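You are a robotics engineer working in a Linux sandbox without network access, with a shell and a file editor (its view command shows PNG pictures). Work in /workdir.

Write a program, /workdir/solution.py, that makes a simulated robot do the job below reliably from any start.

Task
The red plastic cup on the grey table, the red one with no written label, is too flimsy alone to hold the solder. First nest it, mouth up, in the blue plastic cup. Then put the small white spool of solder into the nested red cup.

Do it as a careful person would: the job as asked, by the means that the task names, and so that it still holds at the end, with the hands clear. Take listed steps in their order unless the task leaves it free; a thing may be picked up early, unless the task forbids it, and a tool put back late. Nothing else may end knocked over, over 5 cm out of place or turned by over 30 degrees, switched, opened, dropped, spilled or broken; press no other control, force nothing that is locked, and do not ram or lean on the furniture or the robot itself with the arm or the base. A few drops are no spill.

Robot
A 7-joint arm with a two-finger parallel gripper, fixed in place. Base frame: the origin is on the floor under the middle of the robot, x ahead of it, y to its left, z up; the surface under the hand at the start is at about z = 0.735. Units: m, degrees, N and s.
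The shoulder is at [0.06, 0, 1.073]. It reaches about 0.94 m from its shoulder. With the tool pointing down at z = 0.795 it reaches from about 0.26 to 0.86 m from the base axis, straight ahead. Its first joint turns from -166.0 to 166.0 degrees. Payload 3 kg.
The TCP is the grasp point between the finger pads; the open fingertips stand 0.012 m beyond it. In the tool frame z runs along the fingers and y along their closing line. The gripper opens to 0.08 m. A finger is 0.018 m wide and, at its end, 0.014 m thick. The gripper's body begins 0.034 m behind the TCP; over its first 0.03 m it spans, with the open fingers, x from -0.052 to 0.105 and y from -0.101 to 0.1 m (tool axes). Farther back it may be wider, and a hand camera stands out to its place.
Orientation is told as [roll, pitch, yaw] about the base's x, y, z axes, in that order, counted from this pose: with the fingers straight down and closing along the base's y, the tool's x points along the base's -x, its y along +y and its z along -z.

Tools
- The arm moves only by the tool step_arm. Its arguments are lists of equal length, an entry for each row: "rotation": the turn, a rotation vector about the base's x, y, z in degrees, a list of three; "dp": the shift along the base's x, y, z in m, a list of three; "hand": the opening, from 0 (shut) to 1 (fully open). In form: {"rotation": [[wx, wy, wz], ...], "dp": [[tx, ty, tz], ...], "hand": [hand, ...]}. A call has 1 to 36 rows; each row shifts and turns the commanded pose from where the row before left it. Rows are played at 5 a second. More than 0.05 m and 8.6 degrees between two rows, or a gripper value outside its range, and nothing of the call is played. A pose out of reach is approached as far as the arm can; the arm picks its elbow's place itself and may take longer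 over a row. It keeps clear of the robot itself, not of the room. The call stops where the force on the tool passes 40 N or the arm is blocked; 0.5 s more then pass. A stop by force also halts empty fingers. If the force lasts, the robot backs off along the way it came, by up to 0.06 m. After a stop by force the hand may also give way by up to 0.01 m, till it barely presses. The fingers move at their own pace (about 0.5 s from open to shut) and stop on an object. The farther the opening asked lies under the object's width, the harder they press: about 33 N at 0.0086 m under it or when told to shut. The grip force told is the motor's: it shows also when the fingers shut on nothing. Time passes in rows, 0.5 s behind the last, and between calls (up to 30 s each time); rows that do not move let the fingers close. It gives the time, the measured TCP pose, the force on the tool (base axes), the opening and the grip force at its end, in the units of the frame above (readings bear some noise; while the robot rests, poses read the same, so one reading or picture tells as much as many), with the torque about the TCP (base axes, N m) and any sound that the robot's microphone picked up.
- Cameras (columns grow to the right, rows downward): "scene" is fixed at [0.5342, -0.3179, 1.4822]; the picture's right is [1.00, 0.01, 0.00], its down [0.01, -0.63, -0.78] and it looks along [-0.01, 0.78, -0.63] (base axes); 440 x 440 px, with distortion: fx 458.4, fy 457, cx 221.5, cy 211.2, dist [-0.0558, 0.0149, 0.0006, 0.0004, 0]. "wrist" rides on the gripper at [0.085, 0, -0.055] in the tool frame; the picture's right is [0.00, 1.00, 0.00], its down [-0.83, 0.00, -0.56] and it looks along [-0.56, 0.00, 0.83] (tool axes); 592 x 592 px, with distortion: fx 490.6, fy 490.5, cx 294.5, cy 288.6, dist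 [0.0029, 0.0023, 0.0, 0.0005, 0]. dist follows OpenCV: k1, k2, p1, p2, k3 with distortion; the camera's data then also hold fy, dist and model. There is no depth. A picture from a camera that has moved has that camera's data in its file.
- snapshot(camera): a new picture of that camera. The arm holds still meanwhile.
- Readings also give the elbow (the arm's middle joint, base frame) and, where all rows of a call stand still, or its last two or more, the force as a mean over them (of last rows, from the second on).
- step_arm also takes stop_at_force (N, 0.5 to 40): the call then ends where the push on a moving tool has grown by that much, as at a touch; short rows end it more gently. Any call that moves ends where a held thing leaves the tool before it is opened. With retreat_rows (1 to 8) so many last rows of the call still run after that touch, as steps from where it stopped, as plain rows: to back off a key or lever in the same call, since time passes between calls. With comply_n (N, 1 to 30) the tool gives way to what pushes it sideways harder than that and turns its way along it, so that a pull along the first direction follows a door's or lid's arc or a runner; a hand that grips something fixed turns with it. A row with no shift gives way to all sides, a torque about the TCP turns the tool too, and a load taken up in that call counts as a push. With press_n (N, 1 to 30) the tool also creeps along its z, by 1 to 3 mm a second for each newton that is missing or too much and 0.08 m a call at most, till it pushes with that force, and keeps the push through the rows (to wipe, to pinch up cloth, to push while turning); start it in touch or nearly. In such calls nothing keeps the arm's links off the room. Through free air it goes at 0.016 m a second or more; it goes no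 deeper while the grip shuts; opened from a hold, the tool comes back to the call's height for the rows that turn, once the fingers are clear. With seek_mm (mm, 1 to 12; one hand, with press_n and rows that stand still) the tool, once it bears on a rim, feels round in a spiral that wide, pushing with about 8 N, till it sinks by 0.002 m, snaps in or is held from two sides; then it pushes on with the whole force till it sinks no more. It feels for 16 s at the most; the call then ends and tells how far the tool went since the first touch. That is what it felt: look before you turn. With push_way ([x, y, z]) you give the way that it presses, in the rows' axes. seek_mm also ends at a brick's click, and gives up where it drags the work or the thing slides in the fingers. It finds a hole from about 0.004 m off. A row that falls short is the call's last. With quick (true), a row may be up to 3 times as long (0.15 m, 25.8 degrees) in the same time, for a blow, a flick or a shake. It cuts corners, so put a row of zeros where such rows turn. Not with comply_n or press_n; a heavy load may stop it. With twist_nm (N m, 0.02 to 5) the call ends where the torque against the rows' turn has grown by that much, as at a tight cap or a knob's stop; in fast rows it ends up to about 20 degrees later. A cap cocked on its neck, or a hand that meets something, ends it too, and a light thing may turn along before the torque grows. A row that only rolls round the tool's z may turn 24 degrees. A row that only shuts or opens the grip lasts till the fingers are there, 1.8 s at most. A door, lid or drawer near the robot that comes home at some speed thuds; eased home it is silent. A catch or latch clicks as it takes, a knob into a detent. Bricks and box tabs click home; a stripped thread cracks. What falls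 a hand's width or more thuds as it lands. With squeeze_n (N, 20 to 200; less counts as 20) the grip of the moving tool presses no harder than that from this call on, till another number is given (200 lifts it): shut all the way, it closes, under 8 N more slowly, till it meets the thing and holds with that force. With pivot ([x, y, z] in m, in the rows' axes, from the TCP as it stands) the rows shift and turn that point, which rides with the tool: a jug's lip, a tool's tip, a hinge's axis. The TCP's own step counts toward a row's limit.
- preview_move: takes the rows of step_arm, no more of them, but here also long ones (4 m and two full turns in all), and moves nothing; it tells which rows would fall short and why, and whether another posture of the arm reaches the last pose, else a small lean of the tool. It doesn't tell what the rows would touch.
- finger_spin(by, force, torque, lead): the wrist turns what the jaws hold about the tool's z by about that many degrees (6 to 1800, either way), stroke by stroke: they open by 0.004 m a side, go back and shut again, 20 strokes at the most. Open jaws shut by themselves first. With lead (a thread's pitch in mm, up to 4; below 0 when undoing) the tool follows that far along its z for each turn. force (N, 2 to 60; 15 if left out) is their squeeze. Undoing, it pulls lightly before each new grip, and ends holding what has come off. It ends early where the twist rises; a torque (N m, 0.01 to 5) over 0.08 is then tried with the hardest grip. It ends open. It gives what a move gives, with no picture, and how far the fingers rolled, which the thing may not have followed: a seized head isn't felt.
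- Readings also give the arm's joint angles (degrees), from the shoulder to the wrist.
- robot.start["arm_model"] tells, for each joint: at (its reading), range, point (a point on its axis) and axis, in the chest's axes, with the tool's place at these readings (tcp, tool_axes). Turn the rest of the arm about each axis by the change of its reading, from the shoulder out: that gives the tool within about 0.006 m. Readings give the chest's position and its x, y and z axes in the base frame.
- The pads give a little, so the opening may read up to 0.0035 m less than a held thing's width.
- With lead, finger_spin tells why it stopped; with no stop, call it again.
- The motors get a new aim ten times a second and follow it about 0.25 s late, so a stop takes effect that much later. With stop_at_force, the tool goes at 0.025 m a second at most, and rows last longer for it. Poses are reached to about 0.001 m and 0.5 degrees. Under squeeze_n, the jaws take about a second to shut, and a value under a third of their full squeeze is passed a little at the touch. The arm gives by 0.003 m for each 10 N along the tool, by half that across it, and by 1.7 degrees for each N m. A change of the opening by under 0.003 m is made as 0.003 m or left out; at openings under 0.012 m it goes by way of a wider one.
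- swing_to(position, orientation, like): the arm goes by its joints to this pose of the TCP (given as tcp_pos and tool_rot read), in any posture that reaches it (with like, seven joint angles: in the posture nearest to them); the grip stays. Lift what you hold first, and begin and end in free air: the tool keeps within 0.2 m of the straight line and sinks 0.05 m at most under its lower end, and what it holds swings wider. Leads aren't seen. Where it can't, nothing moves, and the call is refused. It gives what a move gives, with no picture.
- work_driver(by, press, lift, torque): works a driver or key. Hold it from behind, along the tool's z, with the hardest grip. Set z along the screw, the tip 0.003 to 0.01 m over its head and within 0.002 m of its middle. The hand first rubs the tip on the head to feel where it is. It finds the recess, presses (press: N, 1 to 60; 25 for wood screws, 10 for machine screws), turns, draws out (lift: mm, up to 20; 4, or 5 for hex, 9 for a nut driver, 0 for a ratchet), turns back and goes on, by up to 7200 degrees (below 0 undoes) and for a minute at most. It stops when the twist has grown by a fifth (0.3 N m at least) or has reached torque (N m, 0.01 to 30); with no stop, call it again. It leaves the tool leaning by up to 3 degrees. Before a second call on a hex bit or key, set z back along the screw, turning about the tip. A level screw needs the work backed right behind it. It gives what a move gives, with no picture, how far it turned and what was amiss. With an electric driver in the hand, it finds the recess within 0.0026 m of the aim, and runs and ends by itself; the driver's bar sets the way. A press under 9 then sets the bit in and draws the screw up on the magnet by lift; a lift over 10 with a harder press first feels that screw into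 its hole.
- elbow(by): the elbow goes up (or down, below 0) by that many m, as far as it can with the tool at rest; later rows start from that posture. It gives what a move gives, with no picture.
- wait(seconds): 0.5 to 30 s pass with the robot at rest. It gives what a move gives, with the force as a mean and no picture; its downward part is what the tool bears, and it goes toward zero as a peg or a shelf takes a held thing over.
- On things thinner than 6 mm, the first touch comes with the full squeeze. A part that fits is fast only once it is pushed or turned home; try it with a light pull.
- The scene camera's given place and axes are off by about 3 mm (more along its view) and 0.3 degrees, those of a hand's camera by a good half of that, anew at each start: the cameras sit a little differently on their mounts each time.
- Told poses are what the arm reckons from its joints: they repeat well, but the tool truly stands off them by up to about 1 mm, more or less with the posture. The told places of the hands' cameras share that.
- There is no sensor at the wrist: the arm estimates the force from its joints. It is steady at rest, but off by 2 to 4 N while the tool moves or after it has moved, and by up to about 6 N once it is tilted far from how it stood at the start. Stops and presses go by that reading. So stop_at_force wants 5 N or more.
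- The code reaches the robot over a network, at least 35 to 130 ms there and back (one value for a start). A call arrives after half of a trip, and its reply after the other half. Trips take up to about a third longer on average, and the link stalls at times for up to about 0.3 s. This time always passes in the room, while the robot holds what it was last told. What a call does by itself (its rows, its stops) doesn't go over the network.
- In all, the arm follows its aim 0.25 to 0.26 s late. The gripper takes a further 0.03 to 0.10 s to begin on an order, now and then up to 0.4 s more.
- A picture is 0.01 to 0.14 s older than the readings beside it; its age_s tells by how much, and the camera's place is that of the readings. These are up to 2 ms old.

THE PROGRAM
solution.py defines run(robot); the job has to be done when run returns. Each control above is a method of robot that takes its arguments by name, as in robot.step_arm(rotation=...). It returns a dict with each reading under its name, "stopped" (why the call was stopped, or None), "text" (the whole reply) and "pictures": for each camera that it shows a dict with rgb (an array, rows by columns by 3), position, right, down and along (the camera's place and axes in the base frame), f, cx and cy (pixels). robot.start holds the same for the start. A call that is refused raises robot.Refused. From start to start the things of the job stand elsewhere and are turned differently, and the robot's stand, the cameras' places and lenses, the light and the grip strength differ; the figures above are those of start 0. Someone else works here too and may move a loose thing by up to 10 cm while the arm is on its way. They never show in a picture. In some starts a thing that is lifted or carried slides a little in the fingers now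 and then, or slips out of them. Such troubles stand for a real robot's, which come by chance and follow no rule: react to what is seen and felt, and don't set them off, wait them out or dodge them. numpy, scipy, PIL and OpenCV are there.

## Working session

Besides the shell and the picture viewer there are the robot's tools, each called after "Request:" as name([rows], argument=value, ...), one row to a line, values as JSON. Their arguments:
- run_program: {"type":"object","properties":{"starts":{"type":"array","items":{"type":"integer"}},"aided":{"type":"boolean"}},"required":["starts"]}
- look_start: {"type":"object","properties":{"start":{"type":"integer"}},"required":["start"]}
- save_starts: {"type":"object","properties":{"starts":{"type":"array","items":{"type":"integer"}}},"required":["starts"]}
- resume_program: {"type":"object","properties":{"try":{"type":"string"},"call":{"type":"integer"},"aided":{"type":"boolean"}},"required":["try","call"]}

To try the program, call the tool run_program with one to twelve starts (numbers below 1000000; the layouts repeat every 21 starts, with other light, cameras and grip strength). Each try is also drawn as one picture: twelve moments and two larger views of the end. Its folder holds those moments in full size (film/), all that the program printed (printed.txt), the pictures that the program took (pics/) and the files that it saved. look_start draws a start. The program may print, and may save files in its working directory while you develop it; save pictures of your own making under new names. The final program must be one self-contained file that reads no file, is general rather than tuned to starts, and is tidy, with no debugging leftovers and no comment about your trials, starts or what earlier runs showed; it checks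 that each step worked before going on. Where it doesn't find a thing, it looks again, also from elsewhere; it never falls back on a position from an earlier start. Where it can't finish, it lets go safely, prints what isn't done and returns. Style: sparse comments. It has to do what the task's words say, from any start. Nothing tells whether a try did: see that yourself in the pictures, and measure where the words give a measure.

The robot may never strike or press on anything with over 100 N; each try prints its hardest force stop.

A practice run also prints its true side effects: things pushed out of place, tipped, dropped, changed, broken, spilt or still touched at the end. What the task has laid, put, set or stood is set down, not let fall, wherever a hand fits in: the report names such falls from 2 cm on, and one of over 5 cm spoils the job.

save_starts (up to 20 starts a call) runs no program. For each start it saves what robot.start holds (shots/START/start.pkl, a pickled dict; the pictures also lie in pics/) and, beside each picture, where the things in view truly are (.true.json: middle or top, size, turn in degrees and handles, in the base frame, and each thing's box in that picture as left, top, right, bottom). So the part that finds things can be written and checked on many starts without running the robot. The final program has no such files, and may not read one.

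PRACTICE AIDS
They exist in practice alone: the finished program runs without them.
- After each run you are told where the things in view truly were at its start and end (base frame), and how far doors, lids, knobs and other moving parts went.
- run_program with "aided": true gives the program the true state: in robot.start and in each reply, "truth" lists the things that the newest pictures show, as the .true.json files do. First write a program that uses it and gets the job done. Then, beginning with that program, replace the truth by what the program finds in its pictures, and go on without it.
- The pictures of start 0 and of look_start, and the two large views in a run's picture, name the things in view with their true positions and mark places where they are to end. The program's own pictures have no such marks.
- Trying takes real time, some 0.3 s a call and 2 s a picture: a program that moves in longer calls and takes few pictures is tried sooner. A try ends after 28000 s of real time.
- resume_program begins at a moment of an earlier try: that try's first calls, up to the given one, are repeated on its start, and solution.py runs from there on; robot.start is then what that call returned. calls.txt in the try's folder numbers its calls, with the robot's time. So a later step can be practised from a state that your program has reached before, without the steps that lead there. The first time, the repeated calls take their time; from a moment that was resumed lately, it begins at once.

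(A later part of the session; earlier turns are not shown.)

Request:
run_program(starts=[16,37,58,79,100,121,30,51,72,93,114,135], aided=true)

```text
start 16: the program ran to its end; ended at 45 s after 39 calls; force stops 0; side effects: none; picture: runs/008_start16/film.png
truly, at the start (base frame, m): taped plastic cup middle [0.613, 0.423, 0.795], turned 53.0 degrees; blue plastic cup middle [0.375, 0.499, 0.795], turned -69.0 degrees; solder spool middle [0.559, 0.123, 0.75], turned 150.0 degrees
truly, at the end (base frame, m): taped plastic cup middle [0.374, 0.486, 0.822], turned 43.0 degrees; blue plastic cup middle [0.376, 0.488, 0.795], turned -80.0 degrees; solder spool middle [0.376, 0.487, 0.804], turned 173.0 degrees; motor cable middle [0.681, 0.52, 0.785]; motor cable middle [0.687, 0.528, 0.791]; motor cable middle [0.694, 0.535, 0.798]; motor cable middle [0.704, 0.541, 0.813]; carton lid middle [0.655, 0.652, 0.77], turned to -0.0 degrees (shut 0.0, open 150.0); small carton middle [0.665, 0.662, 0.753], turned -45.0 degrees; inlet connector middle [0.698, 0.347, 0.747], turned -15.0 degrees; screwdriver middle [0.56, 0.768, 0.747], turned -115.0 degrees
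truly, parts that move: carton lid turns from 0 (shut) to 150 (open) degrees: -0 at the start, -0 to -0 on the way, -0 at the end; emergency stop button slides from 0 (shut) to 8 (open) mm: 0 at the start, 0 to 0 on the way, 0 at the end; cabinet mains switch turns from -10 (shut) to 10 (open) degrees: 10 at the start, 10 to 10 on the way, 10 at the end; enable button slides from 0 (shut) to 4 (open) mm: -0 at the start, -0 to -0 on the way, -0 at the end
133.7, 16.5, 25.1, 1.8] None [] None
snap 7 wrist [('taped', [0.374, 0.499, 0.823], 0), ('blue ', [0.375, 0.501, 0.795], 0), ('solde', [0.559, 0.123, 0.75], 0)]
move 28.4 [0.5586, 0.1238, 0.8096] [0.2, 0.0, 0.2] F [-0.6, 0.6, -0.2] T [0.02, -0.2, 0.05] w 0.0796 0.0 [33.1, 23.3, -17.2, 133.7, 16.6, 24.9, 1.8] None [] None
snap 8 wrist [('taped', [0.374, 0.499, 0.823], 0), ('blue ', [0.375, 0.501, 0.795], 0), ('solde', [0.559, 0.123, 0.75], 0)]
move 29.8 [0.5598, 0.1232, 0.755] [0.2, 0.1, 0.2] F [1.0, 2.5, 0.7] T [-0.29, -0.06, -0.02] w 0.0796 0.1 [29.2, 31.6, -12.5, 131.1, 20.8, 19.1, -1.5] None [] None
grip 31.4 [0.5593, 0.1227, 0.7552] [0.2, 0.0, 0.2] F [0.3, 2.5, -0.8] T [-0.21, -0.06, 0.0] w 0.0459 30.9 [29.1, 31.5, -12.5, 131.2, 20.8, 19.0, -1.5] None [] None
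move 33.9 [0.5589, 0.1225, 0.93] [0.1, 0.1, 0.2] F [0.3, 0.4, -2.6] T [-0.05, 0.0, -0.2] w 0.0459 31.4 [36.1, 6.7, -22.2, 133.8, 4.2, 40.1, 10.6] None [] None
snap 9 wrist [('taped', [0.374, 0.499, 0.823], 0), ('blue ', [0.375, 0.501, 0.795], 0), ('solde', [0.559, 0.123, 0.925], 0)]
move 38.9 [0.3747, 0.4985, 0.9298] [0.2, 0.0, 0.1] F [-0.7, 0.2, -1.0] T [0.07, -0.23, 0.02] w 0.0459 30.3 [62.5, 17.1, -4.9, 118.1, 2.2, 44.7, 56.1] None [] None
snap 10 wrist [('taped', [0.374, 0.499, 0.823], 0), ('blue ', [0.375, 0.501, 0.795], 0), ('solde', [0.374, 0.498, 0.922], 0)]
move 39.8 [0.3738, 0.4995, 0.9291] [0.2, 0.0, 0.2] F [-0.5, 0.2, -1.5] T [0.1, -0.22, 0.0] w 0.0459 31.0 [62.5, 17.3, -4.8, 118.0, 2.2, 44.7, 56.2] None [] None
snap 11 wrist [('taped', [0.374, 0.499, 0.823], 0), ('blue ', [0.375, 0.501, 0.795], 0), ('solde', [0.373, 0.5, 0.921], 0)]
move 41.4 [0.3736, 0.499, 0.8984] [0.2, 0.0, 0.2] F [-0.2, 2.0, 0.2] T [-0.09, -0.09, 0.05] w 0.0459 30.9 [62.2, 20.3, -4.4, 118.8, 2.5, 40.9, 55.9] None [] None
snap 12 wrist [('taped', [0.374, 0.499, 0.823], 0), ('blue ', [0.375, 0.501, 0.795], 0), ('solde', [0.373, 0.499, 0.891], 0)]
grip 43.0 [0.3737, 0.4986, 0.8993] [0.2, 0.0, 0.2] F [-0.4, 3.1, -0.1] T [-0.21, -0.18, 0.05] w 0.0639 0.1 [62.2, 20.2, -4.4, 118.8, 2.5, 41.0, 55.9] None [] None
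snap 13 wrist [('taped', [0.374, 0.486, 0.822], 0), ('blue ', [0.376, 0.488, 0.795], 0), ('solde', [0.376, 0.487, 0.804], 92)]
move 44.8 [0.3742, 0.4995, 0.989] [0.2, 0.0, 0.2] F [-1.3, 0.9, -2.1] T [-0.04, -0.22, -0.06] w 0.0639 0.0 [61.8, 12.2, -4.2, 115.5, 1.3, 52.3, 56.8] None [] None
snap 14 wrist [('taped', [0.374, 0.486, 0.822], 0), ('blue ', [0.376, 0.488, 0.795], 0), ('solde', [0.376, 0.487, 0.804], 92)]

start 37: the program ran to its end; ended at 43 s after 39 calls; force stops 0; side effects: none; picture: runs/008_start37/film.png
truly, at the start (base frame, m): taped plastic cup middle [0.613, 0.423, 0.795], turned 53.0 degrees; blue plastic cup middle [0.375, 0.499, 0.795], turned -69.0 degrees; solder spool middle [0.559, 0.123, 0.75], turned 150.0 degrees
truly, at the end (base frame, m): taped plastic cup middle [0.376, 0.498, 0.822], turned 53.0 degrees; blue plastic cup middle [0.378, 0.5, 0.795], turned -70.0 degrees; solder spool middle [0.379, 0.499, 0.793], turned 144.0 degrees; motor cable middle [0.681, 0.52, 0.785]; motor cable middle [0.687, 0.528, 0.791]; motor cable middle [0.694, 0.535, 0.798]; motor cable middle [0.704, 0.541, 0.813]; carton lid middle [0.655, 0.652, 0.77], turned to -0.0 degrees (shut 0.0, open 150.0); small carton middle [0.665, 0.662, 0.753], turned -45.0 degrees; inlet connector middle [0.698, 0.347, 0.747], turned -15.0 degrees; screwdriver middle [0.56, 0.768, 0.747], turned -115.0 degrees; limit switch middle [0.744, 0.571, 0.743], turned -70.0 degrees
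truly, parts that move: carton lid turns from 0 (shut) to 150 (open) degrees: -0 at the start, -0 to -0 on the way, -0 at the end; cabinet mains switch turns from -10 (shut) to 10 (open) degrees: 10 at the start, 10 to 10 on the way, 10 at the end; enable button slides from 0 (shut) to 4 (open) mm: -0 at the start, -0 to -0 on the way, -0 at the end
ne [] None
snap 7 wrist [('taped', [0.376, 0.499, 0.823], 0), ('blue ', [0.377, 0.501, 0.795], 0), ('solde', [0.578, 0.167, 0.75], 0)]
move 27.5 [0.5781, 0.1675, 0.8093] [-0.2, 0.0, -0.2] F [-0.6, 0.0, -0.9] T [0.05, -0.21, 0.06] w 0.0799 0.0 [34.1, 26.6, -15.0, 127.5, 14.1, 27.5, 8.2] None [] None
snap 8 wrist [('taped', [0.376, 0.499, 0.823], 0), ('blue ', [0.377, 0.501, 0.795], 0), ('solde', [0.583, 0.179, 0.75], 0)]
move 28.7 [0.583, 0.1788, 0.7552] [0.0, 0.0, -0.2] F [-1.3, 0.5, 0.1] T [0.0, -0.24, 0.1] w 0.0799 0.1 [32.1, 35.0, -11.5, 123.6, 16.9, 22.8, 7.2] None [] None
grip 30.3 [0.5829, 0.1787, 0.7554] [-0.1, -0.1, -0.2] F [-0.7, 1.1, 0.4] T [-0.03, -0.17, 0.07] w 0.0459 28.3 [32.2, 35.0, -11.5, 123.7, 16.9, 22.8, 7.3] None [] None
move 32.7 [0.5825, 0.1783, 0.9296] [-0.1, 0.0, -0.2] F [-1.9, 1.4, -2.7] T [-0.01, -0.25, -0.13] w 0.0459 28.0 [37.0, 12.3, -18.3, 126.0, 5.6, 42.4, 15.1] None [] None
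snap 9 wrist [('taped', [0.376, 0.499, 0.823], 0), ('blue ', [0.377, 0.501, 0.795], 0), ('solde', [0.582, 0.178, 0.925], 0)]
move 37.3 [0.3768, 0.4994, 0.9295] [-0.2, -0.1, -0.2] F [-1.2, 0.4, -0.6] T [0.12, -0.23, -0.25] w 0.0459 27.8 [62.8, 17.6, -5.3, 117.5, 2.0, 45.1, 56.5] None [] None
snap 10 wrist [('taped', [0.376, 0.499, 0.823], 0), ('blue ', [0.377, 0.501, 0.795], 0), ('solde', [0.377, 0.499, 0.921], 0)]
move 38.1 [0.3764, 0.4983, 0.9302] [-0.1, -0.1, -0.2] F [-0.3, 0.5, -1.3] T [0.17, -0.16, -0.15] w 0.0459 28.1 [62.7, 17.3, -5.3, 117.7, 2.1, 45.1, 56.4] None [] None
snap 11 wrist [('taped', [0.376, 0.499, 0.823], 0), ('blue ', [0.377, 0.501, 0.795], 0), ('solde', [0.377, 0.498, 0.922], 0)]
move 39.6 [0.3761, 0.4995, 0.8976] [-0.1, -0.1, -0.2] F [-1.1, 0.4, -0.5] T [0.15, -0.2, 0.01] w 0.0459 27.5 [62.4, 20.7, -4.8, 118.3, 2.4, 41.2, 56.3] None [] None
snap 12 wrist [('taped', [0.376, 0.499, 0.823], 0), ('blue ', [0.377, 0.501, 0.795], 0), ('solde', [0.376, 0.499, 0.889], 0)]
grip 41.0 [0.376, 0.4988, 0.8982] [-0.1, -0.1, -0.2] F [-0.5, 0.1, -0.8] T [-0.03, -0.03, 0.05] w 0.0636 0.0 [62.4, 20.5, -4.9, 118.4, 2.4, 41.1, 56.3] None [] None
snap 13 wrist [('taped', [0.376, 0.498, 0.822], 0), ('blue ', [0.378, 0.5, 0.795], 0), ('solde', [0.379, 0.499, 0.793], 8)]
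move 42.7 [0.3757, 0.4986, 0.9897] [-0.1, -0.1, -0.2] F [-0.6, 0.3, -2.5] T [0.02, -0.04, -0.03] w 0.0636 0.0 [62.1, 12.2, -4.6, 115.2, 1.1, 52.7, 57.1] None [] None
snap 14 wrist [('taped', [0.376, 0.498, 0.822], 0), ('blue ', [0.378, 0.5, 0.795], 0), ('solde', [0.379, 0.499, 0.793], 8)]

start 58: the program ran to its end; ended at 42 s after 39 calls; force stops 0; side effects: none; picture: runs/008_start58/film.png
truly, at the start (base frame, m): taped plastic cup middle [0.613, 0.423, 0.795], turned 53.0 degrees; blue plastic cup middle [0.375, 0.499, 0.795], turned -69.0 degrees; solder spool middle [0.559, 0.123, 0.75], turned 150.0 degrees
truly, at the end (base frame, m): taped plastic cup middle [0.374, 0.499, 0.824], turned 51.0 degrees; blue plastic cup middle [0.376, 0.501, 0.795], turned -68.0 degrees; solder spool middle [0.376, 0.499, 0.795], turned 151.0 degrees; motor connector middle [0.416, 0.75, 0.745], turned -45.0 degrees; motor cable middle [0.681, 0.52, 0.785]; motor cable middle [0.687, 0.528, 0.791]; motor cable middle [0.693, 0.535, 0.798]; motor cable middle [0.704, 0.541, 0.813]; carton lid middle [0.655, 0.652, 0.77], turned to -0.0 degrees (shut 0.0, open 150.0); small carton middle [0.664, 0.662, 0.753], turned -45.0 degrees; inlet connector middle [0.698, 0.348, 0.747], turned -15.0 degrees; screwdriver middle [0.559, 0.769, 0.747], turned -115.0 degrees
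truly, parts that move: carton lid turns from 0 (shut) to 150 (open) degrees: -0 at the start, -0 to -0 on the way, -0 at the end; emergency stop button slides from 0 (shut) to 8 (open) mm: 0 at the start, 0 to 0 on the way, 0 at the end
 -14.6, 133.8, 13.7, 24.4, 4.0] None [] None
snap 7 wrist [('taped', [0.375, 0.499, 0.824], 0), ('blue ', [0.376, 0.501, 0.795], 0), ('solde', [0.559, 0.123, 0.75], 0)]
move 26.9 [0.559, 0.1236, 0.8098] [0.0, -0.2, 0.2] F [0.8, 2.5, 2.2] T [-0.13, 0.05, 0.0] w 0.0794 0.1 [30.2, 23.0, -14.6, 133.9, 13.7, 24.3, 4.0] None [] None
snap 8 wrist [('taped', [0.375, 0.499, 0.824], 0), ('blue ', [0.376, 0.501, 0.795], 0), ('solde', [0.559, 0.123, 0.75], 0)]
move 28.2 [0.5583, 0.1225, 0.7548] [0.0, -0.2, 0.2] F [-0.1, 1.8, 2.3] T [-0.21, -0.01, 0.07] w 0.0794 0.1 [26.8, 31.2, -10.5, 131.7, 17.3, 18.1, 1.1] None [] None
grip 29.8 [0.5587, 0.1224, 0.7555] [-0.1, -0.2, 0.2] F [-0.2, 1.6, 1.0] T [-0.17, 0.0, 0.11] w 0.0458 27.0 [27.0, 31.2, -10.7, 131.6, 17.2, 18.3, 1.3] None [] None
move 32.1 [0.5585, 0.1234, 0.9299] [-0.1, -0.2, 0.2] F [-0.3, 2.2, -0.1] T [-0.2, -0.14, 0.15] w 0.0458 26.7 [32.9, 6.4, -18.9, 134.0, 3.1, 39.8, 11.6] None [] None
snap 9 wrist [('taped', [0.375, 0.499, 0.824], 0), ('blue ', [0.376, 0.501, 0.795], 0), ('solde', [0.558, 0.123, 0.925], 0)]
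move 36.9 [0.3764, 0.5, 0.9297] [0.2, 0.0, 0.1] F [1.2, 1.7, 1.5] T [-0.08, 0.16, 0.03] w 0.0458 26.6 [59.0, 17.4, -1.4, 117.6, 0.7, 44.8, 57.0] None [] None
snap 10 wrist [('taped', [0.375, 0.499, 0.824], 0), ('blue ', [0.376, 0.501, 0.795], 0), ('solde', [0.377, 0.499, 0.925], 0)]
move 37.7 [0.3746, 0.4982, 0.9305] [0.3, 0.0, 0.1] F [0.7, 2.9, 0.2] T [-0.07, 0.1, -0.02] w 0.0458 27.1 [59.0, 17.0, -1.4, 118.2, 0.8, 44.6, 57.1] None [] None
snap 11 wrist [('taped', [0.375, 0.499, 0.824], 0), ('blue ', [0.376, 0.501, 0.795], 0), ('solde', [0.375, 0.498, 0.925], 0)]
move 39.1 [0.3745, 0.4995, 0.8987] [0.3, 0.0, 0.1] F [0.8, 1.5, 0.2] T [0.05, 0.03, 0.02] w 0.0458 27.3 [58.8, 20.3, -1.1, 118.7, 0.8, 40.8, 57.1] None [] None
snap 12 wrist [('taped', [0.375, 0.499, 0.824], 0), ('blue ', [0.376, 0.501, 0.795], 0), ('solde', [0.375, 0.499, 0.894], 0)]
grip 40.5 [0.3745, 0.4994, 0.8987] [0.3, 0.0, 0.1] F [0.8, 1.5, 1.1] T [0.03, -0.02, 0.04] w 0.0638 0.0 [58.8, 20.3, -1.1, 118.7, 0.8, 40.8, 57.1] None [] None
snap 13 wrist [('taped', [0.374, 0.499, 0.824], 0), ('blue ', [0.376, 0.501, 0.795], 0), ('solde', [0.376, 0.499, 0.795], 8)]
move 42.1 [0.3751, 0.4988, 0.9902] [0.3, 0.0, 0.1] F [1.2, 2.0, 1.1] T [-0.26, 0.11, 0.01] w 0.0638 0.1 [58.4, 11.9, -0.7, 115.5, 0.3, 52.3, 57.4] None [] None
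snap 14 wrist [('taped', [0.374, 0.499, 0.824], 0), ('blue ', [0.376, 0.501, 0.795], 0), ('solde', [0.376, 0.499, 0.795], 8)]

start 79: the program ran to its end; ended at 46 s after 39 calls; force stops 0; side effects: none; picture: runs/008_start79/film.png
truly, at the start (base frame, m): taped plastic cup middle [0.613, 0.423, 0.795], turned 53.0 degrees; blue plastic cup middle [0.375, 0.499, 0.795], turned -69.0 degrees; solder spool middle [0.559, 0.123, 0.75], turned 150.0 degrees
truly, at the end (base frame, m): taped plastic cup middle [0.374, 0.497, 0.822], turned 54.0 degrees; blue plastic cup middle [0.376, 0.499, 0.795], turned -70.0 degrees; solder spool middle [0.375, 0.498, 0.793], turned 156.0 degrees; motor cable middle [0.681, 0.52, 0.785]; motor cable middle [0.687, 0.528, 0.791]; motor cable middle [0.693, 0.535, 0.798]; motor cable middle [0.704, 0.541, 0.813]; carton lid middle [0.655, 0.652, 0.77], turned to -0.0 degrees (shut 0.0, open 150.0); small carton middle [0.664, 0.662, 0.753], turned -45.0 degrees; inlet connector middle [0.698, 0.348, 0.747], turned -15.0 degrees; screwdriver middle [0.559, 0.769, 0.747], turned -115.0 degrees; limit switch middle [0.744, 0.572, 0.743], turned -70.0 degrees
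truly, parts that move: carton lid turns from 0 (shut) to 150 (open) degrees: -0 at the start, -0 to -0 on the way, -0 at the end; emergency stop button slides from 0 (shut) to 8 (open) mm: 0 at the start, 0 to 0 on the way, 0 at the end; cabinet mains switch turns from -10 (shut) to 10 (open) degrees: 10 at the start, 10 to 10 on the way, 10 at the end
one [] None
snap 7 wrist [('taped', [0.375, 0.499, 0.824], 0), ('blue ', [0.377, 0.501, 0.795], 0), ('solde', [0.52, 0.141, 0.751], 0)]
move 30.3 [0.5202, 0.1419, 0.8099] [0.1, 0.1, -0.3] F [0.8, -2.3, 1.0] T [0.31, -0.11, 0.08] w 0.0802 0.0 [44.6, 20.9, -24.2, 139.6, 22.5, 22.8, 1.3] None [] None
snap 8 wrist [('taped', [0.375, 0.499, 0.824], 0), ('blue ', [0.377, 0.501, 0.795], 0), ('solde', [0.478, 0.161, 0.75], 0)]
move 31.8 [0.4781, 0.1613, 0.7552] [0.1, 0.2, -0.3] F [-0.8, -1.2, 3.2] T [0.31, -0.28, -0.12] w 0.0802 0.2 [41.8, 26.6, -15.0, 142.8, 30.7, 13.4, -1.4] None [] None
grip 33.4 [0.4776, 0.1609, 0.7549] [0.1, 0.2, -0.3] F [-1.6, -1.6, 2.3] T [0.33, -0.38, -0.12] w 0.0456 43.3 [41.6, 26.6, -14.8, 142.9, 30.8, 13.3, -1.6] None [] None
move 35.8 [0.4781, 0.1608, 0.9304] [0.1, 0.1, -0.3] F [0.0, -3.1, -1.8] T [0.46, -0.11, -0.06] w 0.0456 43.1 [53.2, -4.3, -32.5, 146.4, -3.6, 37.3, 23.9] None [] None
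snap 9 wrist [('taped', [0.375, 0.499, 0.824], 0), ('blue ', [0.377, 0.501, 0.795], 0), ('solde', [0.479, 0.16, 0.926], 0)]
move 40.1 [0.3754, 0.4994, 0.9309] [0.1, 0.2, -0.3] F [0.3, -2.6, -0.4] T [0.27, -0.1, -0.06] w 0.0456 43.1 [74.5, 18.0, -17.4, 117.5, 7.7, 45.5, 52.8] None [] None
snap 10 wrist [('taped', [0.375, 0.499, 0.824], 0), ('blue ', [0.377, 0.501, 0.795], 0), ('solde', [0.376, 0.499, 0.926], 0)]
move 41.0 [0.3753, 0.4989, 0.9297] [0.1, 0.1, -0.3] F [-0.5, -0.9, -0.2] T [0.1, -0.23, 0.01] w 0.0456 43.1 [74.4, 18.1, -17.3, 117.7, 7.7, 45.2, 52.7] None [] None
snap 11 wrist [('taped', [0.375, 0.499, 0.824], 0), ('blue ', [0.377, 0.501, 0.795], 0), ('solde', [0.376, 0.499, 0.925], 0)]
move 42.6 [0.3745, 0.4986, 0.8984] [0.1, 0.2, -0.3] F [-1.8, -4.6, 1.9] T [0.61, -0.21, 0.01] w 0.0456 43.4 [73.6, 21.2, -16.3, 118.4, 9.1, 41.5, 51.9] None [] None
snap 12 wrist [('taped', [0.375, 0.499, 0.824], 0), ('blue ', [0.377, 0.501, 0.795], 0), ('solde', [0.376, 0.498, 0.894], 0)]
grip 44.1 [0.3745, 0.4988, 0.8988] [0.1, 0.2, -0.3] F [-1.2, -4.2, 2.7] T [0.57, -0.17, 0.02] w 0.0638 0.1 [73.6, 21.1, -16.3, 118.5, 9.1, 41.5, 51.9] None [] None
snap 13 wrist [('taped', [0.374, 0.497, 0.822], 0), ('blue ', [0.376, 0.499, 0.795], 0), ('solde', [0.375, 0.498, 0.793], 8)]
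move 45.8 [0.3754, 0.4984, 0.9898] [0.1, 0.1, -0.3] F [0.2, -1.7, 0.6] T [0.21, -0.02, -0.08] w 0.0638 0.2 [73.9, 12.6, -17.0, 115.3, 4.8, 52.7, 54.7] None [] None
snap 14 wrist [('taped', [0.374, 0.497, 0.822], 0), ('blue ', [0.376, 0.499, 0.795], 0), ('solde', [0.375, 0.498, 0.793], 8)]

start 100: the program ran to its end; ended at 42 s after 39 calls; force stops 0; side effects: none; picture: runs/008_start100/film.png
truly, at the start (base frame, m): taped plastic cup middle [0.613, 0.423, 0.795], turned 53.0 degrees; blue plastic cup middle [0.375, 0.499, 0.795], turned -69.0 degrees; solder spool middle [0.559, 0.123, 0.75], turned 150.0 degrees; emergency stop button middle [0.768, 0.115, 1.09], slid to 0.0 (shut 0.0, open 0.008)
truly, at the end (base frame, m): taped plastic cup middle [0.372, 0.536, 0.822], turned 58.0 degrees; blue plastic cup middle [0.373, 0.538, 0.795], turned -65.0 degrees; solder spool middle [0.373, 0.538, 0.793], turned 152.0 degrees; motor connector middle [0.417, 0.75, 0.745], turned -45.0 degrees; motor cable middle [0.681, 0.52, 0.785]; motor cable middle [0.687, 0.528, 0.791]; motor cable middle [0.694, 0.535, 0.798]; carton lid middle [0.655, 0.652, 0.77], turned to -0.0 degrees (shut 0.0, open 150.0); motor cable middle [0.704, 0.541, 0.813]; small carton middle [0.665, 0.662, 0.753], turned -45.0 degrees; screwdriver middle [0.56, 0.768, 0.747], turned -115.0 degrees; limit switch middle [0.744, 0.571, 0.743], turned -70.0 degrees; inlet connector middle [0.698, 0.347, 0.747], turned -15.0 degrees
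truly, parts that move: emergency stop button slides from 0 (shut) to 8 (open) mm: 0 at the start, 0 to 0 on the way, 0 at the end; carton lid turns from 0 (shut) to 150 (open) degrees: -0 at the start, -0 to -0 on the way, -0 at the end; enable button slides from 0 (shut) to 4 (open) mm: -0 at the start, -0 to -0 on the way, -0 at the end; cabinet mains switch turns from -10 (shut) to 10 (open) degrees: 10 at the start, 10 to 10 on the way, 10 at the end
.8, 133.9, 9.0, 24.4, 7.1] None [] None
snap 7 wrist [('taped', [0.373, 0.538, 0.823], 0), ('blue ', [0.375, 0.54, 0.795], 0), ('solde', [0.559, 0.123, 0.75], 0)]
move 26.2 [0.5598, 0.1232, 0.8102] [-0.1, 0.1, 0.3] F [-0.4, 0.9, -1.1] T [-0.02, 0.0, -0.07] w 0.0796 0.1 [24.8, 22.5, -9.8, 133.7, 9.0, 24.4, 7.1] None [] None
snap 8 wrist [('taped', [0.373, 0.538, 0.823], 0), ('blue ', [0.375, 0.54, 0.795], 0), ('solde', [0.559, 0.123, 0.75], 0)]
move 27.4 [0.5589, 0.1224, 0.7547] [-0.1, 0.1, 0.3] F [-1.4, 0.3, -0.3] T [0.03, -0.13, 0.09] w 0.0796 0.0 [22.5, 30.9, -7.0, 131.6, 11.5, 18.1, 5.2] None [] None
grip 29.0 [0.5584, 0.1226, 0.7545] [-0.1, 0.1, 0.3] F [0.4, 2.1, 0.1] T [-0.1, 0.1, 0.12] w 0.0458 26.0 [22.5, 30.9, -7.0, 131.8, 11.5, 18.0, 5.2] None [] None
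move 31.4 [0.5587, 0.1221, 0.9307] [-0.1, 0.1, 0.3] F [1.4, -0.1, -3.6] T [0.21, 0.23, 0.1] w 0.0458 26.0 [26.2, 6.2, -12.4, 133.8, 2.0, 40.3, 12.0] None [] None
snap 9 wrist [('taped', [0.373, 0.538, 0.823], 0), ('blue ', [0.375, 0.54, 0.795], 0), ('solde', [0.559, 0.122, 0.927], 0)]
move 36.7 [0.3722, 0.5394, 0.9293] [-0.1, 0.0, 0.3] F [-1.0, 0.5, 0.4] T [0.06, -0.09, -0.06] w 0.0458 26.0 [55.7, 22.4, 4.5, 110.0, -2.3, 47.9, 61.2] None [] None
snap 10 wrist [('taped', [0.373, 0.538, 0.823], 0), ('blue ', [0.375, 0.54, 0.795], 0), ('solde', [0.373, 0.539, 0.922], 0)]
move 37.6 [0.3737, 0.5371, 0.9304] [-0.1, 0.1, 0.3] F [0.3, 1.4, -1.1] T [-0.02, 0.07, -0.22] w 0.0458 26.0 [55.5, 22.0, 4.5, 110.3, -2.2, 47.8, 60.9] None [] None
snap 11 wrist [('taped', [0.373, 0.538, 0.823], 0), ('blue ', [0.375, 0.54, 0.795], 0), ('solde', [0.374, 0.537, 0.924], 0)]
move 39.1 [0.3729, 0.5382, 0.898] [-0.1, 0.1, 0.3] F [-0.2, -0.3, -0.7] T [0.08, 0.19, 0.1] w 0.0458 26.0 [55.7, 25.2, 4.4, 110.8, -2.7, 44.2, 61.3] None [] None
snap 12 wrist [('taped', [0.373, 0.538, 0.823], 0), ('blue ', [0.375, 0.54, 0.795], 0), ('solde', [0.373, 0.538, 0.891], 0)]
grip 40.6 [0.3729, 0.5382, 0.8984] [-0.1, 0.1, 0.3] F [-0.9, 1.2, -1.1] T [-0.1, -0.15, 0.06] w 0.0637 0.1 [55.7, 25.2, 4.4, 110.8, -2.7, 44.2, 61.3] None [] None
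snap 13 wrist [('taped', [0.372, 0.536, 0.822], 0), ('blue ', [0.373, 0.538, 0.795], 0), ('solde', [0.373, 0.538, 0.793], 3)]
move 42.2 [0.3728, 0.5378, 0.99] [-0.1, 0.1, 0.3] F [-0.4, 1.0, -1.0] T [-0.01, -0.02, -0.14] w 0.0637 0.1 [55.0, 17.4, 5.2, 107.7, -1.9, 55.1, 60.8] None [] None
snap 14 wrist [('taped', [0.372, 0.536, 0.822], 0), ('blue ', [0.373, 0.538, 0.795], 0), ('solde', [0.373, 0.538, 0.793], 3)]

start 121: the program ran to its end; ended at 41 s after 39 calls; force stops 0; side effects: none; picture: runs/008_start121/film.png
truly, at the start (base frame, m): taped plastic cup middle [0.613, 0.423, 0.795], turned 53.0 degrees; blue plastic cup middle [0.375, 0.499, 0.795], turned -69.0 degrees; solder spool middle [0.559, 0.123, 0.75], turned 150.0 degrees
truly, at the end (base frame, m): taped plastic cup middle [0.374, 0.503, 0.822], turned 53.0 degrees; blue plastic cup middle [0.376, 0.505, 0.795], turned -70.0 degrees; solder spool middle [0.376, 0.505, 0.803], turned -177.0 degrees; motor connector middle [0.417, 0.75, 0.745], turned -45.0 degrees; motor cable middle [0.681, 0.52, 0.785]; motor cable middle [0.687, 0.528, 0.791]; motor cable middle [0.694, 0.535, 0.798]; motor cable middle [0.704, 0.541, 0.813]; carton lid middle [0.655, 0.652, 0.77], turned to -0.0 degrees (shut 0.0, open 150.0); small carton middle [0.665, 0.662, 0.753], turned -45.0 degrees; inlet connector middle [0.698, 0.347, 0.747], turned -15.0 degrees; screwdriver middle [0.56, 0.768, 0.747], turned -115.0 degrees
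truly, parts that move: carton lid turns from 0 (shut) to 150 (open) degrees: -0 at the start, -0 to -0 on the way, -0 at the end; emergency stop button slides from 0 (shut) to 8 (open) mm: 0 at the start, 0 to 0 on the way, 0 at the end; enable button slides from 0 (shut) to 4 (open) mm: -0 at the start, -0 to -0 on the way, -0 at the end; cabinet mains switch turns from -10 (shut) to 10 (open) degrees: 10 at the start, 10 to 10 on the way, 10 at the end
4.8, 2.4] None [] None
snap 7 wrist [('taped', [0.374, 0.499, 0.824], 0), ('blue ', [0.376, 0.501, 0.795], 0), ('solde', [0.559, 0.123, 0.75], 0)]
move 26.1 [0.5589, 0.1237, 0.8099] [-0.1, -0.2, 0.0] F [0.8, 1.8, 1.9] T [-0.33, 0.01, 0.01] w 0.0797 0.1 [33.4, 23.3, -17.5, 133.8, 16.1, 24.6, 2.5] None [] None
snap 8 wrist [('taped', [0.374, 0.499, 0.824], 0), ('blue ', [0.376, 0.501, 0.795], 0), ('solde', [0.559, 0.123, 0.75], 0)]
move 27.3 [0.559, 0.1232, 0.755] [-0.1, -0.1, 0.0] F [-0.6, 1.3, 2.5] T [-0.19, -0.04, 0.09] w 0.0797 0.1 [29.5, 31.5, -12.6, 131.3, 20.4, 18.7, -0.8] None [] None
grip 28.8 [0.5586, 0.1229, 0.7547] [-0.1, -0.2, 0.0] F [-0.7, 1.3, 2.6] T [-0.16, -0.07, 0.09] w 0.0458 40.2 [29.4, 31.6, -12.6, 131.4, 20.4, 18.6, -0.8] None [] None
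move 31.2 [0.5577, 0.1227, 0.93] [-0.2, -0.1, 0.0] F [0.5, 0.4, 1.6] T [-0.08, 0.1, -0.05] w 0.0458 40.6 [36.5, 6.4, -22.5, 134.2, 3.6, 39.9, 11.3] None [] None
snap 9 wrist [('taped', [0.374, 0.499, 0.824], 0), ('blue ', [0.376, 0.501, 0.795], 0), ('solde', [0.558, 0.123, 0.923], 0)]
move 36.0 [0.3755, 0.4985, 0.9308] [0.3, -0.2, -0.1] F [-0.2, 1.1, 0.5] T [-0.08, -0.07, -0.05] w 0.0458 39.9 [62.7, 17.1, -5.2, 118.1, 2.1, 44.6, 56.3] None [] None
snap 10 wrist [('taped', [0.374, 0.499, 0.824], 0), ('blue ', [0.376, 0.501, 0.795], 0), ('solde', [0.376, 0.499, 0.924], 0)]
move 36.8 [0.3742, 0.499, 0.9301] [0.3, -0.2, 0.0] F [-0.4, 1.0, 0.2] T [0.01, -0.09, 0.01] w 0.0458 40.0 [62.8, 17.1, -5.1, 118.2, 2.1, 44.4, 56.4] None [] None
snap 11 wrist [('taped', [0.374, 0.499, 0.824], 0), ('blue ', [0.376, 0.501, 0.795], 0), ('solde', [0.374, 0.499, 0.923], 0)]
move 38.2 [0.3745, 0.4996, 0.8988] [0.3, -0.2, -0.1] F [-0.5, 0.8, 0.6] T [-0.14, -0.04, 0.11] w 0.0458 40.5 [62.4, 20.3, -4.7, 118.8, 2.5, 40.6, 56.2] None [] None
snap 12 wrist [('taped', [0.374, 0.499, 0.824], 0), ('blue ', [0.376, 0.501, 0.795], 0), ('solde', [0.374, 0.5, 0.892], 0)]
grip 39.6 [0.3744, 0.4995, 0.8986] [0.3, -0.2, -0.1] F [-1.0, 0.8, 1.7] T [-0.11, -0.09, 0.1] w 0.0637 0.1 [62.4, 20.3, -4.7, 118.8, 2.5, 40.6, 56.2] None [] None
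snap 13 wrist [('taped', [0.374, 0.503, 0.822], 0), ('blue ', [0.376, 0.505, 0.795], 0), ('solde', [0.376, 0.505, 0.803], 91)]
move 41.2 [0.3735, 0.4988, 0.9902] [0.4, -0.2, 0.0] F [-0.2, 0.6, 1.6] T [-0.21, 0.04, -0.04] w 0.0637 0.1 [62.2, 11.8, -4.5, 115.9, 1.1, 52.0, 57.1] None [] None
snap 14 wrist [('taped', [0.374, 0.503, 0.822], 0), ('blue ', [0.376, 0.505, 0.795], 0), ('solde', [0.376, 0.505, 0.803], 91)]

start 30: the program ran to its end; ended at 44 s after 39 calls; force stops 0; side effects: none; picture: runs/008_start30/film.png
truly, at the start (base frame, m): taped plastic cup middle [0.593, 0.356, 0.795], turned 93.0 degrees; blue plastic cup middle [0.335, 0.441, 0.795], turned -134.0 degrees; solder spool middle [0.5, 0.101, 0.75], turned 58.0 degrees
truly, at the end (base frame, m): taped plastic cup middle [0.336, 0.443, 0.821], turned 92.0 degrees; blue plastic cup middle [0.336, 0.445, 0.795], turned -135.0 degrees; solder spool middle [0.336, 0.444, 0.793], turned 59.0 degrees; motor connector middle [0.417, 0.68, 0.745], turned -45.0 degrees; motor cable middle [0.681, 0.449, 0.785]; motor cable middle [0.687, 0.457, 0.791]; motor cable middle [0.694, 0.464, 0.798]; motor cable middle [0.704, 0.47, 0.813]; carton lid middle [0.655, 0.581, 0.77], turned to -0.0 degrees (shut 0.0, open 150.0); small carton middle [0.665, 0.591, 0.753], turned -45.0 degrees; screwdriver middle [0.56, 0.698, 0.747], turned -115.0 degrees
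truly, parts that move: carton lid turns from 0 (shut) to 150 (open) degrees: -0 at the start, -0 to -0 on the way, -0 at the end; emergency stop button slides from 0 (shut) to 8 (open) mm: 0 at the start, 0 to 0 on the way, 0 at the end; enable button slides from 0 (shut) to 4 (open) mm: -0 at the start, -0 to -0 on the way, -0 at the end; cabinet mains switch turns from -10 (shut) to 10 (open) degrees: 10 at the start, 10 to 10 on the way, 10 at the end
.9] None [] None
snap 7 wrist [('taped', [0.335, 0.441, 0.822], 0), ('blue ', [0.335, 0.444, 0.795], 0), ('solde', [0.537, 0.105, 0.751], 0)]
move 27.6 [0.5369, 0.1047, 0.8104] [0.2, 0.0, 0.0] F [1.4, 0.6, -0.1] T [-0.07, 0.16, -0.07] w 0.0799 0.2 [42.2, 22.0, -26.4, 138.1, 24.8, 23.9, -5.5] None [] None
snap 8 wrist [('taped', [0.335, 0.441, 0.822], 0), ('blue ', [0.335, 0.444, 0.795], 0), ('solde', [0.587, 0.111, 0.75], 0)]
move 29.1 [0.5868, 0.1118, 0.7538] [0.1, 0.0, 0.0] F [-1.0, 0.3, 0.5] T [-0.02, -0.24, -0.01] w 0.0799 0.0 [35.0, 35.5, -19.7, 125.6, 30.0, 23.4, -9.2] None [] None
grip 30.7 [0.5869, 0.1117, 0.7542] [0.3, -0.1, 0.0] F [-0.5, 0.4, 0.5] T [0.05, -0.12, 0.0] w 0.0457 43.0 [34.8, 35.4, -19.6, 125.6, 30.1, 23.3, -9.4] None [] None
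move 33.1 [0.5866, 0.1111, 0.9298] [0.2, 0.0, 0.1] F [0.2, 0.8, -2.0] T [0.05, 0.04, -0.05] w 0.0457 43.3 [44.4, 11.5, -32.7, 128.8, 9.7, 41.8, 5.0] None [] None
snap 9 wrist [('taped', [0.335, 0.441, 0.822], 0), ('blue ', [0.335, 0.444, 0.795], 0), ('solde', [0.587, 0.111, 0.926], 0)]
move 37.9 [0.3343, 0.4406, 0.9295] [0.1, -0.1, 0.1] F [0.3, 1.5, 0.1] T [-0.01, -0.04, 0.03] w 0.0457 42.3 [75.1, 7.2, -17.0, 133.0, 3.2, 40.0, 55.7] None [] None
snap 10 wrist [('taped', [0.335, 0.441, 0.822], 0), ('blue ', [0.335, 0.444, 0.795], 0), ('solde', [0.335, 0.441, 0.926], 0)]
move 38.8 [0.3351, 0.4412, 0.9303] [0.2, -0.1, 0.0] F [-0.3, 1.7, 0.1] T [-0.03, -0.13, -0.01] w 0.0457 42.9 [75.0, 7.3, -17.0, 132.8, 3.3, 40.1, 55.6] None [] None
snap 11 wrist [('taped', [0.335, 0.441, 0.822], 0), ('blue ', [0.335, 0.444, 0.795], 0), ('solde', [0.335, 0.441, 0.926], 0)]
move 40.3 [0.3356, 0.4412, 0.8971] [0.2, -0.1, 0.0] F [-0.8, -0.1, -1.7] T [0.01, -0.13, 0.09] w 0.0457 42.7 [74.2, 11.3, -16.0, 133.5, 5.4, 35.5, 54.2] None [] None
snap 12 wrist [('taped', [0.335, 0.441, 0.822], 0), ('blue ', [0.335, 0.444, 0.795], 0), ('solde', [0.336, 0.441, 0.893], 0)]
grip 41.7 [0.3356, 0.4412, 0.8972] [0.2, -0.1, 0.0] F [-1.0, -0.1, -0.3] T [0.05, -0.16, 0.04] w 0.0637 0.1 [74.3, 11.3, -16.0, 133.5, 5.4, 35.6, 54.1] None [] None
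snap 13 wrist [('taped', [0.336, 0.443, 0.821], 0), ('blue ', [0.336, 0.445, 0.795], 0), ('solde', [0.336, 0.444, 0.793], 10)]
move 43.4 [0.3349, 0.4407, 0.9902] [0.2, -0.1, 0.0] F [0.4, 1.1, -1.1] T [-0.08, 0.01, -0.05] w 0.0637 0.1 [73.8, 0.9, -15.8, 130.4, 0.3, 48.6, 57.8] None [] None
snap 14 wrist [('taped', [0.336, 0.443, 0.821], 0), ('blue ', [0.336, 0.445, 0.795], 0), ('solde', [0.336, 0.444, 0.793], 10)]

start 51: the program ran to its end; ended at 44 s after 39 calls; force stops 0; side effects: none; picture: runs/008_start51/film.png
truly, at the start (base frame, m): taped plastic cup middle [0.593, 0.356, 0.795], turned 93.0 degrees; blue plastic cup middle [0.335, 0.441, 0.795], turned -134.0 degrees; solder spool middle [0.5, 0.101, 0.75], turned 58.0 degrees
truly, at the end (base frame, m): taped plastic cup middle [0.335, 0.438, 0.82], turned 94.0 degrees; blue plastic cup middle [0.334, 0.441, 0.795], turned -135.0 degrees; solder spool middle [0.334, 0.44, 0.792], turned 57.0 degrees; motor connector middle [0.416, 0.68, 0.745], turned -45.0 degrees; motor cable middle [0.681, 0.449, 0.785]; motor cable middle [0.687, 0.457, 0.791]; motor cable middle [0.694, 0.464, 0.798]; motor cable middle [0.704, 0.471, 0.813]; carton lid middle [0.655, 0.582, 0.77], turned to -0.0 degrees (shut 0.0, open 150.0); small carton middle [0.664, 0.591, 0.753], turned -45.0 degrees; screwdriver middle [0.559, 0.698, 0.747], turned -115.0 degrees
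truly, parts that move: carton lid turns from 0 (shut) to 150 (open) degrees: -0 at the start, -0 to -0 on the way, -0 at the end; emergency stop button slides from 0 (shut) to 8 (open) mm: 0 at the start, 0 to 0 on the way, 0 at the end; enable button slides from 0 (shut) to 4 (open) mm: -0 at the start, -0 to -0 on the way, -0 at the end
.1 [42.7, 17.8, -25.9, 145.0, 23.0, 20.7, -3.8] None [] None
snap 7 wrist [('taped', [0.335, 0.44, 0.822], 0), ('blue ', [0.335, 0.443, 0.795], 0), ('solde', [0.5, 0.101, 0.75], 0)]
move 28.0 [0.5001, 0.1019, 0.8105] [0.2, 0.2, 0.0] F [0.9, -1.1, 0.6] T [0.49, -0.12, 0.29] w 0.08 0.1 [42.8, 17.7, -25.9, 145.1, 23.0, 20.5, -3.7] None [] None
snap 8 wrist [('taped', [0.335, 0.44, 0.822], 0), ('blue ', [0.335, 0.443, 0.795], 0), ('solde', [0.5, 0.101, 0.75], 0)]
move 29.4 [0.4999, 0.0998, 0.754] [0.2, 0.2, 0.0] F [1.6, -0.6, -0.6] T [0.28, 0.2, 0.16] w 0.08 0.0 [36.1, 27.5, -17.0, 141.8, 34.2, 14.4, -12.6] None [] None
grip 31.0 [0.4998, 0.1, 0.754] [0.2, 0.2, 0.0] F [1.4, -0.7, -0.3] T [0.32, 0.15, 0.15] w 0.0458 30.6 [36.0, 27.4, -17.0, 141.8, 34.2, 14.3, -12.6] None [] None
move 33.5 [0.4995, 0.1014, 0.9314] [0.2, 0.0, 0.1] F [1.2, 0.2, -1.9] T [0.19, 0.08, 0.06] w 0.0458 31.3 [49.2, -4.1, -36.6, 145.9, -3.7, 37.4, 15.5] None [] None
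snap 9 wrist [('taped', [0.335, 0.44, 0.822], 0), ('blue ', [0.335, 0.443, 0.795], 0), ('solde', [0.5, 0.101, 0.928], 0)]
move 38.0 [0.3342, 0.4397, 0.9287] [0.2, 0.0, 0.1] F [0.3, -1.4, -2.2] T [0.51, 0.02, 0.32] w 0.0458 30.6 [74.0, 7.2, -15.9, 133.1, 3.2, 39.8, 55.6] None [] None
snap 10 wrist [('taped', [0.335, 0.44, 0.822], 0), ('blue ', [0.335, 0.443, 0.795], 0), ('solde', [0.334, 0.44, 0.925], 0)]
move 39.0 [0.3358, 0.4397, 0.9304] [0.2, 0.0, 0.0] F [0.4, -0.7, -1.4] T [0.34, 0.01, 0.22] w 0.0458 30.7 [73.8, 7.1, -15.9, 132.9, 3.2, 40.1, 55.5] None [] None
snap 11 wrist [('taped', [0.335, 0.44, 0.822], 0), ('blue ', [0.335, 0.443, 0.795], 0), ('solde', [0.336, 0.44, 0.927], 0)]
move 40.5 [0.3344, 0.4405, 0.8965] [0.2, 0.0, 0.0] F [0.8, -0.5, -0.2] T [0.16, -0.09, 0.25] w 0.0458 31.3 [73.2, 11.2, -14.9, 133.7, 5.1, 35.4, 54.4] None [] None
snap 12 wrist [('taped', [0.335, 0.44, 0.822], 0), ('blue ', [0.335, 0.443, 0.795], 0), ('solde', [0.334, 0.44, 0.893], 0)]
grip 41.9 [0.3343, 0.4405, 0.8967] [0.2, 0.0, 0.0] F [0.8, -0.7, 1.0] T [0.19, -0.1, 0.27] w 0.0638 0.0 [73.2, 11.1, -14.9, 133.7, 5.1, 35.5, 54.4] None [] None
snap 13 wrist [('taped', [0.335, 0.438, 0.82], 0), ('blue ', [0.334, 0.441, 0.795], 0), ('solde', [0.334, 0.44, 0.792], 4)]
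move 43.7 [0.3354, 0.4397, 0.9898] [0.2, 0.0, 0.1] F [1.2, -0.4, -0.4] T [0.24, 0.16, 0.02] w 0.0638 0.0 [72.6, 0.8, -14.7, 130.5, 0.4, 48.5, 57.6] None [] None
snap 14 wrist [('taped', [0.335, 0.438, 0.82], 0), ('blue ', [0.334, 0.441, 0.795], 0), ('solde', [0.334, 0.44, 0.792], 4)]

start 72: the program ran to its end; ended at 42 s after 39 calls; force stops 0; side effects: none; picture: runs/008_start72/film.png
truly, at the start (base frame, m): taped plastic cup middle [0.593, 0.356, 0.795], turned 93.0 degrees; blue plastic cup middle [0.335, 0.441, 0.795], turned -134.0 degrees; solder spool middle [0.5, 0.101, 0.75], turned 58.0 degrees; emergency stop button middle [0.768, 0.044, 1.09], slid to 0.0 (shut 0.0, open 0.008); enable button middle [0.729, -0.015, 0.853], slid to -0.0 (shut 0.0, open 0.004); cabinet mains switch middle [0.733, -0.012, 0.762], turned to 10.0 degrees (shut -10.0, open 10.0); drive cabinet middle [0.88, 0.12, 0.905], turned -28.0 degrees
truly, at the end (base frame, m): taped plastic cup middle [0.333, 0.439, 0.822], turned 90.0 degrees; blue plastic cup middle [0.333, 0.441, 0.795], turned -136.0 degrees; solder spool middle [0.332, 0.441, 0.793], turned 55.0 degrees; motor connector middle [0.417, 0.68, 0.745], turned -45.0 degrees; motor cable middle [0.681, 0.449, 0.785]; motor cable middle [0.687, 0.457, 0.791]; motor cable middle [0.694, 0.464, 0.798]; motor cable middle [0.704, 0.47, 0.813]; carton lid middle [0.655, 0.581, 0.77], turned to -0.0 degrees (shut 0.0, open 150.0); small carton middle [0.665, 0.591, 0.753], turned -45.0 degrees; screwdriver middle [0.56, 0.698, 0.747], turned -115.0 degrees
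truly, parts that move: emergency stop button slides from 0 (shut) to 8 (open) mm: 0 at the start, 0 to 0 on the way, 0 at the end; enable button slides from 0 (shut) to 4 (open) mm: -0 at the start, -0 to -0 on the way, -0 at the end; cabinet mains switch turns from -10 (shut) to 10 (open) degrees: 10 at the start, 10 to 10 on the way, 10 at the end; carton lid turns from 0 (shut) to 150 (open) degrees: -0 at the start, -0 to -0 on the way, -0 at the end
146.1, -0.3, 18.2, 12.9] None [] None
snap 7 wrist [('taped', [0.335, 0.441, 0.822], 0), ('blue ', [0.335, 0.444, 0.795], 0), ('solde', [0.5, 0.101, 0.75], 0)]
move 26.8 [0.4993, 0.1016, 0.8091] [0.0, -0.3, 0.4] F [0.3, -0.9, 0.7] T [0.02, 0.09, -0.09] w 0.0799 0.2 [13.0, 15.6, 0.0, 146.4, -0.4, 17.8, 13.0] None [] None
snap 8 wrist [('taped', [0.335, 0.441, 0.822], 0), ('blue ', [0.335, 0.444, 0.795], 0), ('solde', [0.5, 0.101, 0.75], 0)]
move 28.0 [0.5004, 0.101, 0.7548] [0.0, -0.3, 0.4] F [0.0, 0.0, 1.3] T [-0.01, 0.0, -0.07] w 0.0799 0.1 [13.0, 25.3, -0.1, 143.8, -0.4, 10.6, 12.9] None [] None
grip 29.6 [0.5001, 0.1006, 0.755] [0.0, -0.3, 0.3] F [0.2, -0.4, 1.4] T [-0.05, 0.03, -0.08] w 0.0457 36.6 [12.9, 25.3, -0.1, 144.0, -0.4, 10.5, 12.9] None [] None
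move 31.9 [0.4997, 0.1002, 0.9297] [0.0, -0.3, 0.3] F [0.1, -0.6, -1.9] T [0.0, 0.03, -0.08] w 0.0457 37.6 [12.6, -3.2, 0.2, 146.1, -0.2, 36.8, 12.6] None [] None
snap 9 wrist [('taped', [0.335, 0.441, 0.822], 0), ('blue ', [0.335, 0.444, 0.795], 0), ('solde', [0.499, 0.1, 0.925], 0)]
move 36.5 [0.3344, 0.4405, 0.9301] [0.0, -0.3, 0.4] F [-0.5, -1.3, -1.5] T [0.08, -0.07, 0.0] w 0.0457 36.8 [34.2, 7.5, 23.9, 132.9, -5.2, 40.2, 61.5] None [] None
snap 10 wrist [('taped', [0.335, 0.441, 0.822], 0), ('blue ', [0.335, 0.444, 0.795], 0), ('solde', [0.334, 0.441, 0.925], 0)]
move 37.3 [0.3355, 0.4406, 0.9297] [0.0, -0.3, 0.3] F [-0.7, -1.0, -1.3] T [0.0, -0.12, 0.0] w 0.0457 37.1 [34.2, 7.7, 23.8, 132.8, -5.2, 40.2, 61.5] None [] None
snap 11 wrist [('taped', [0.335, 0.441, 0.822], 0), ('blue ', [0.335, 0.444, 0.795], 0), ('solde', [0.335, 0.441, 0.925], 0)]
move 38.7 [0.3347, 0.4417, 0.8969] [0.0, -0.3, 0.3] F [-0.7, -0.6, -0.1] T [-0.04, 0.05, -0.05] w 0.0457 37.2 [34.9, 11.9, 22.9, 133.4, -8.4, 35.8, 63.8] None [] None
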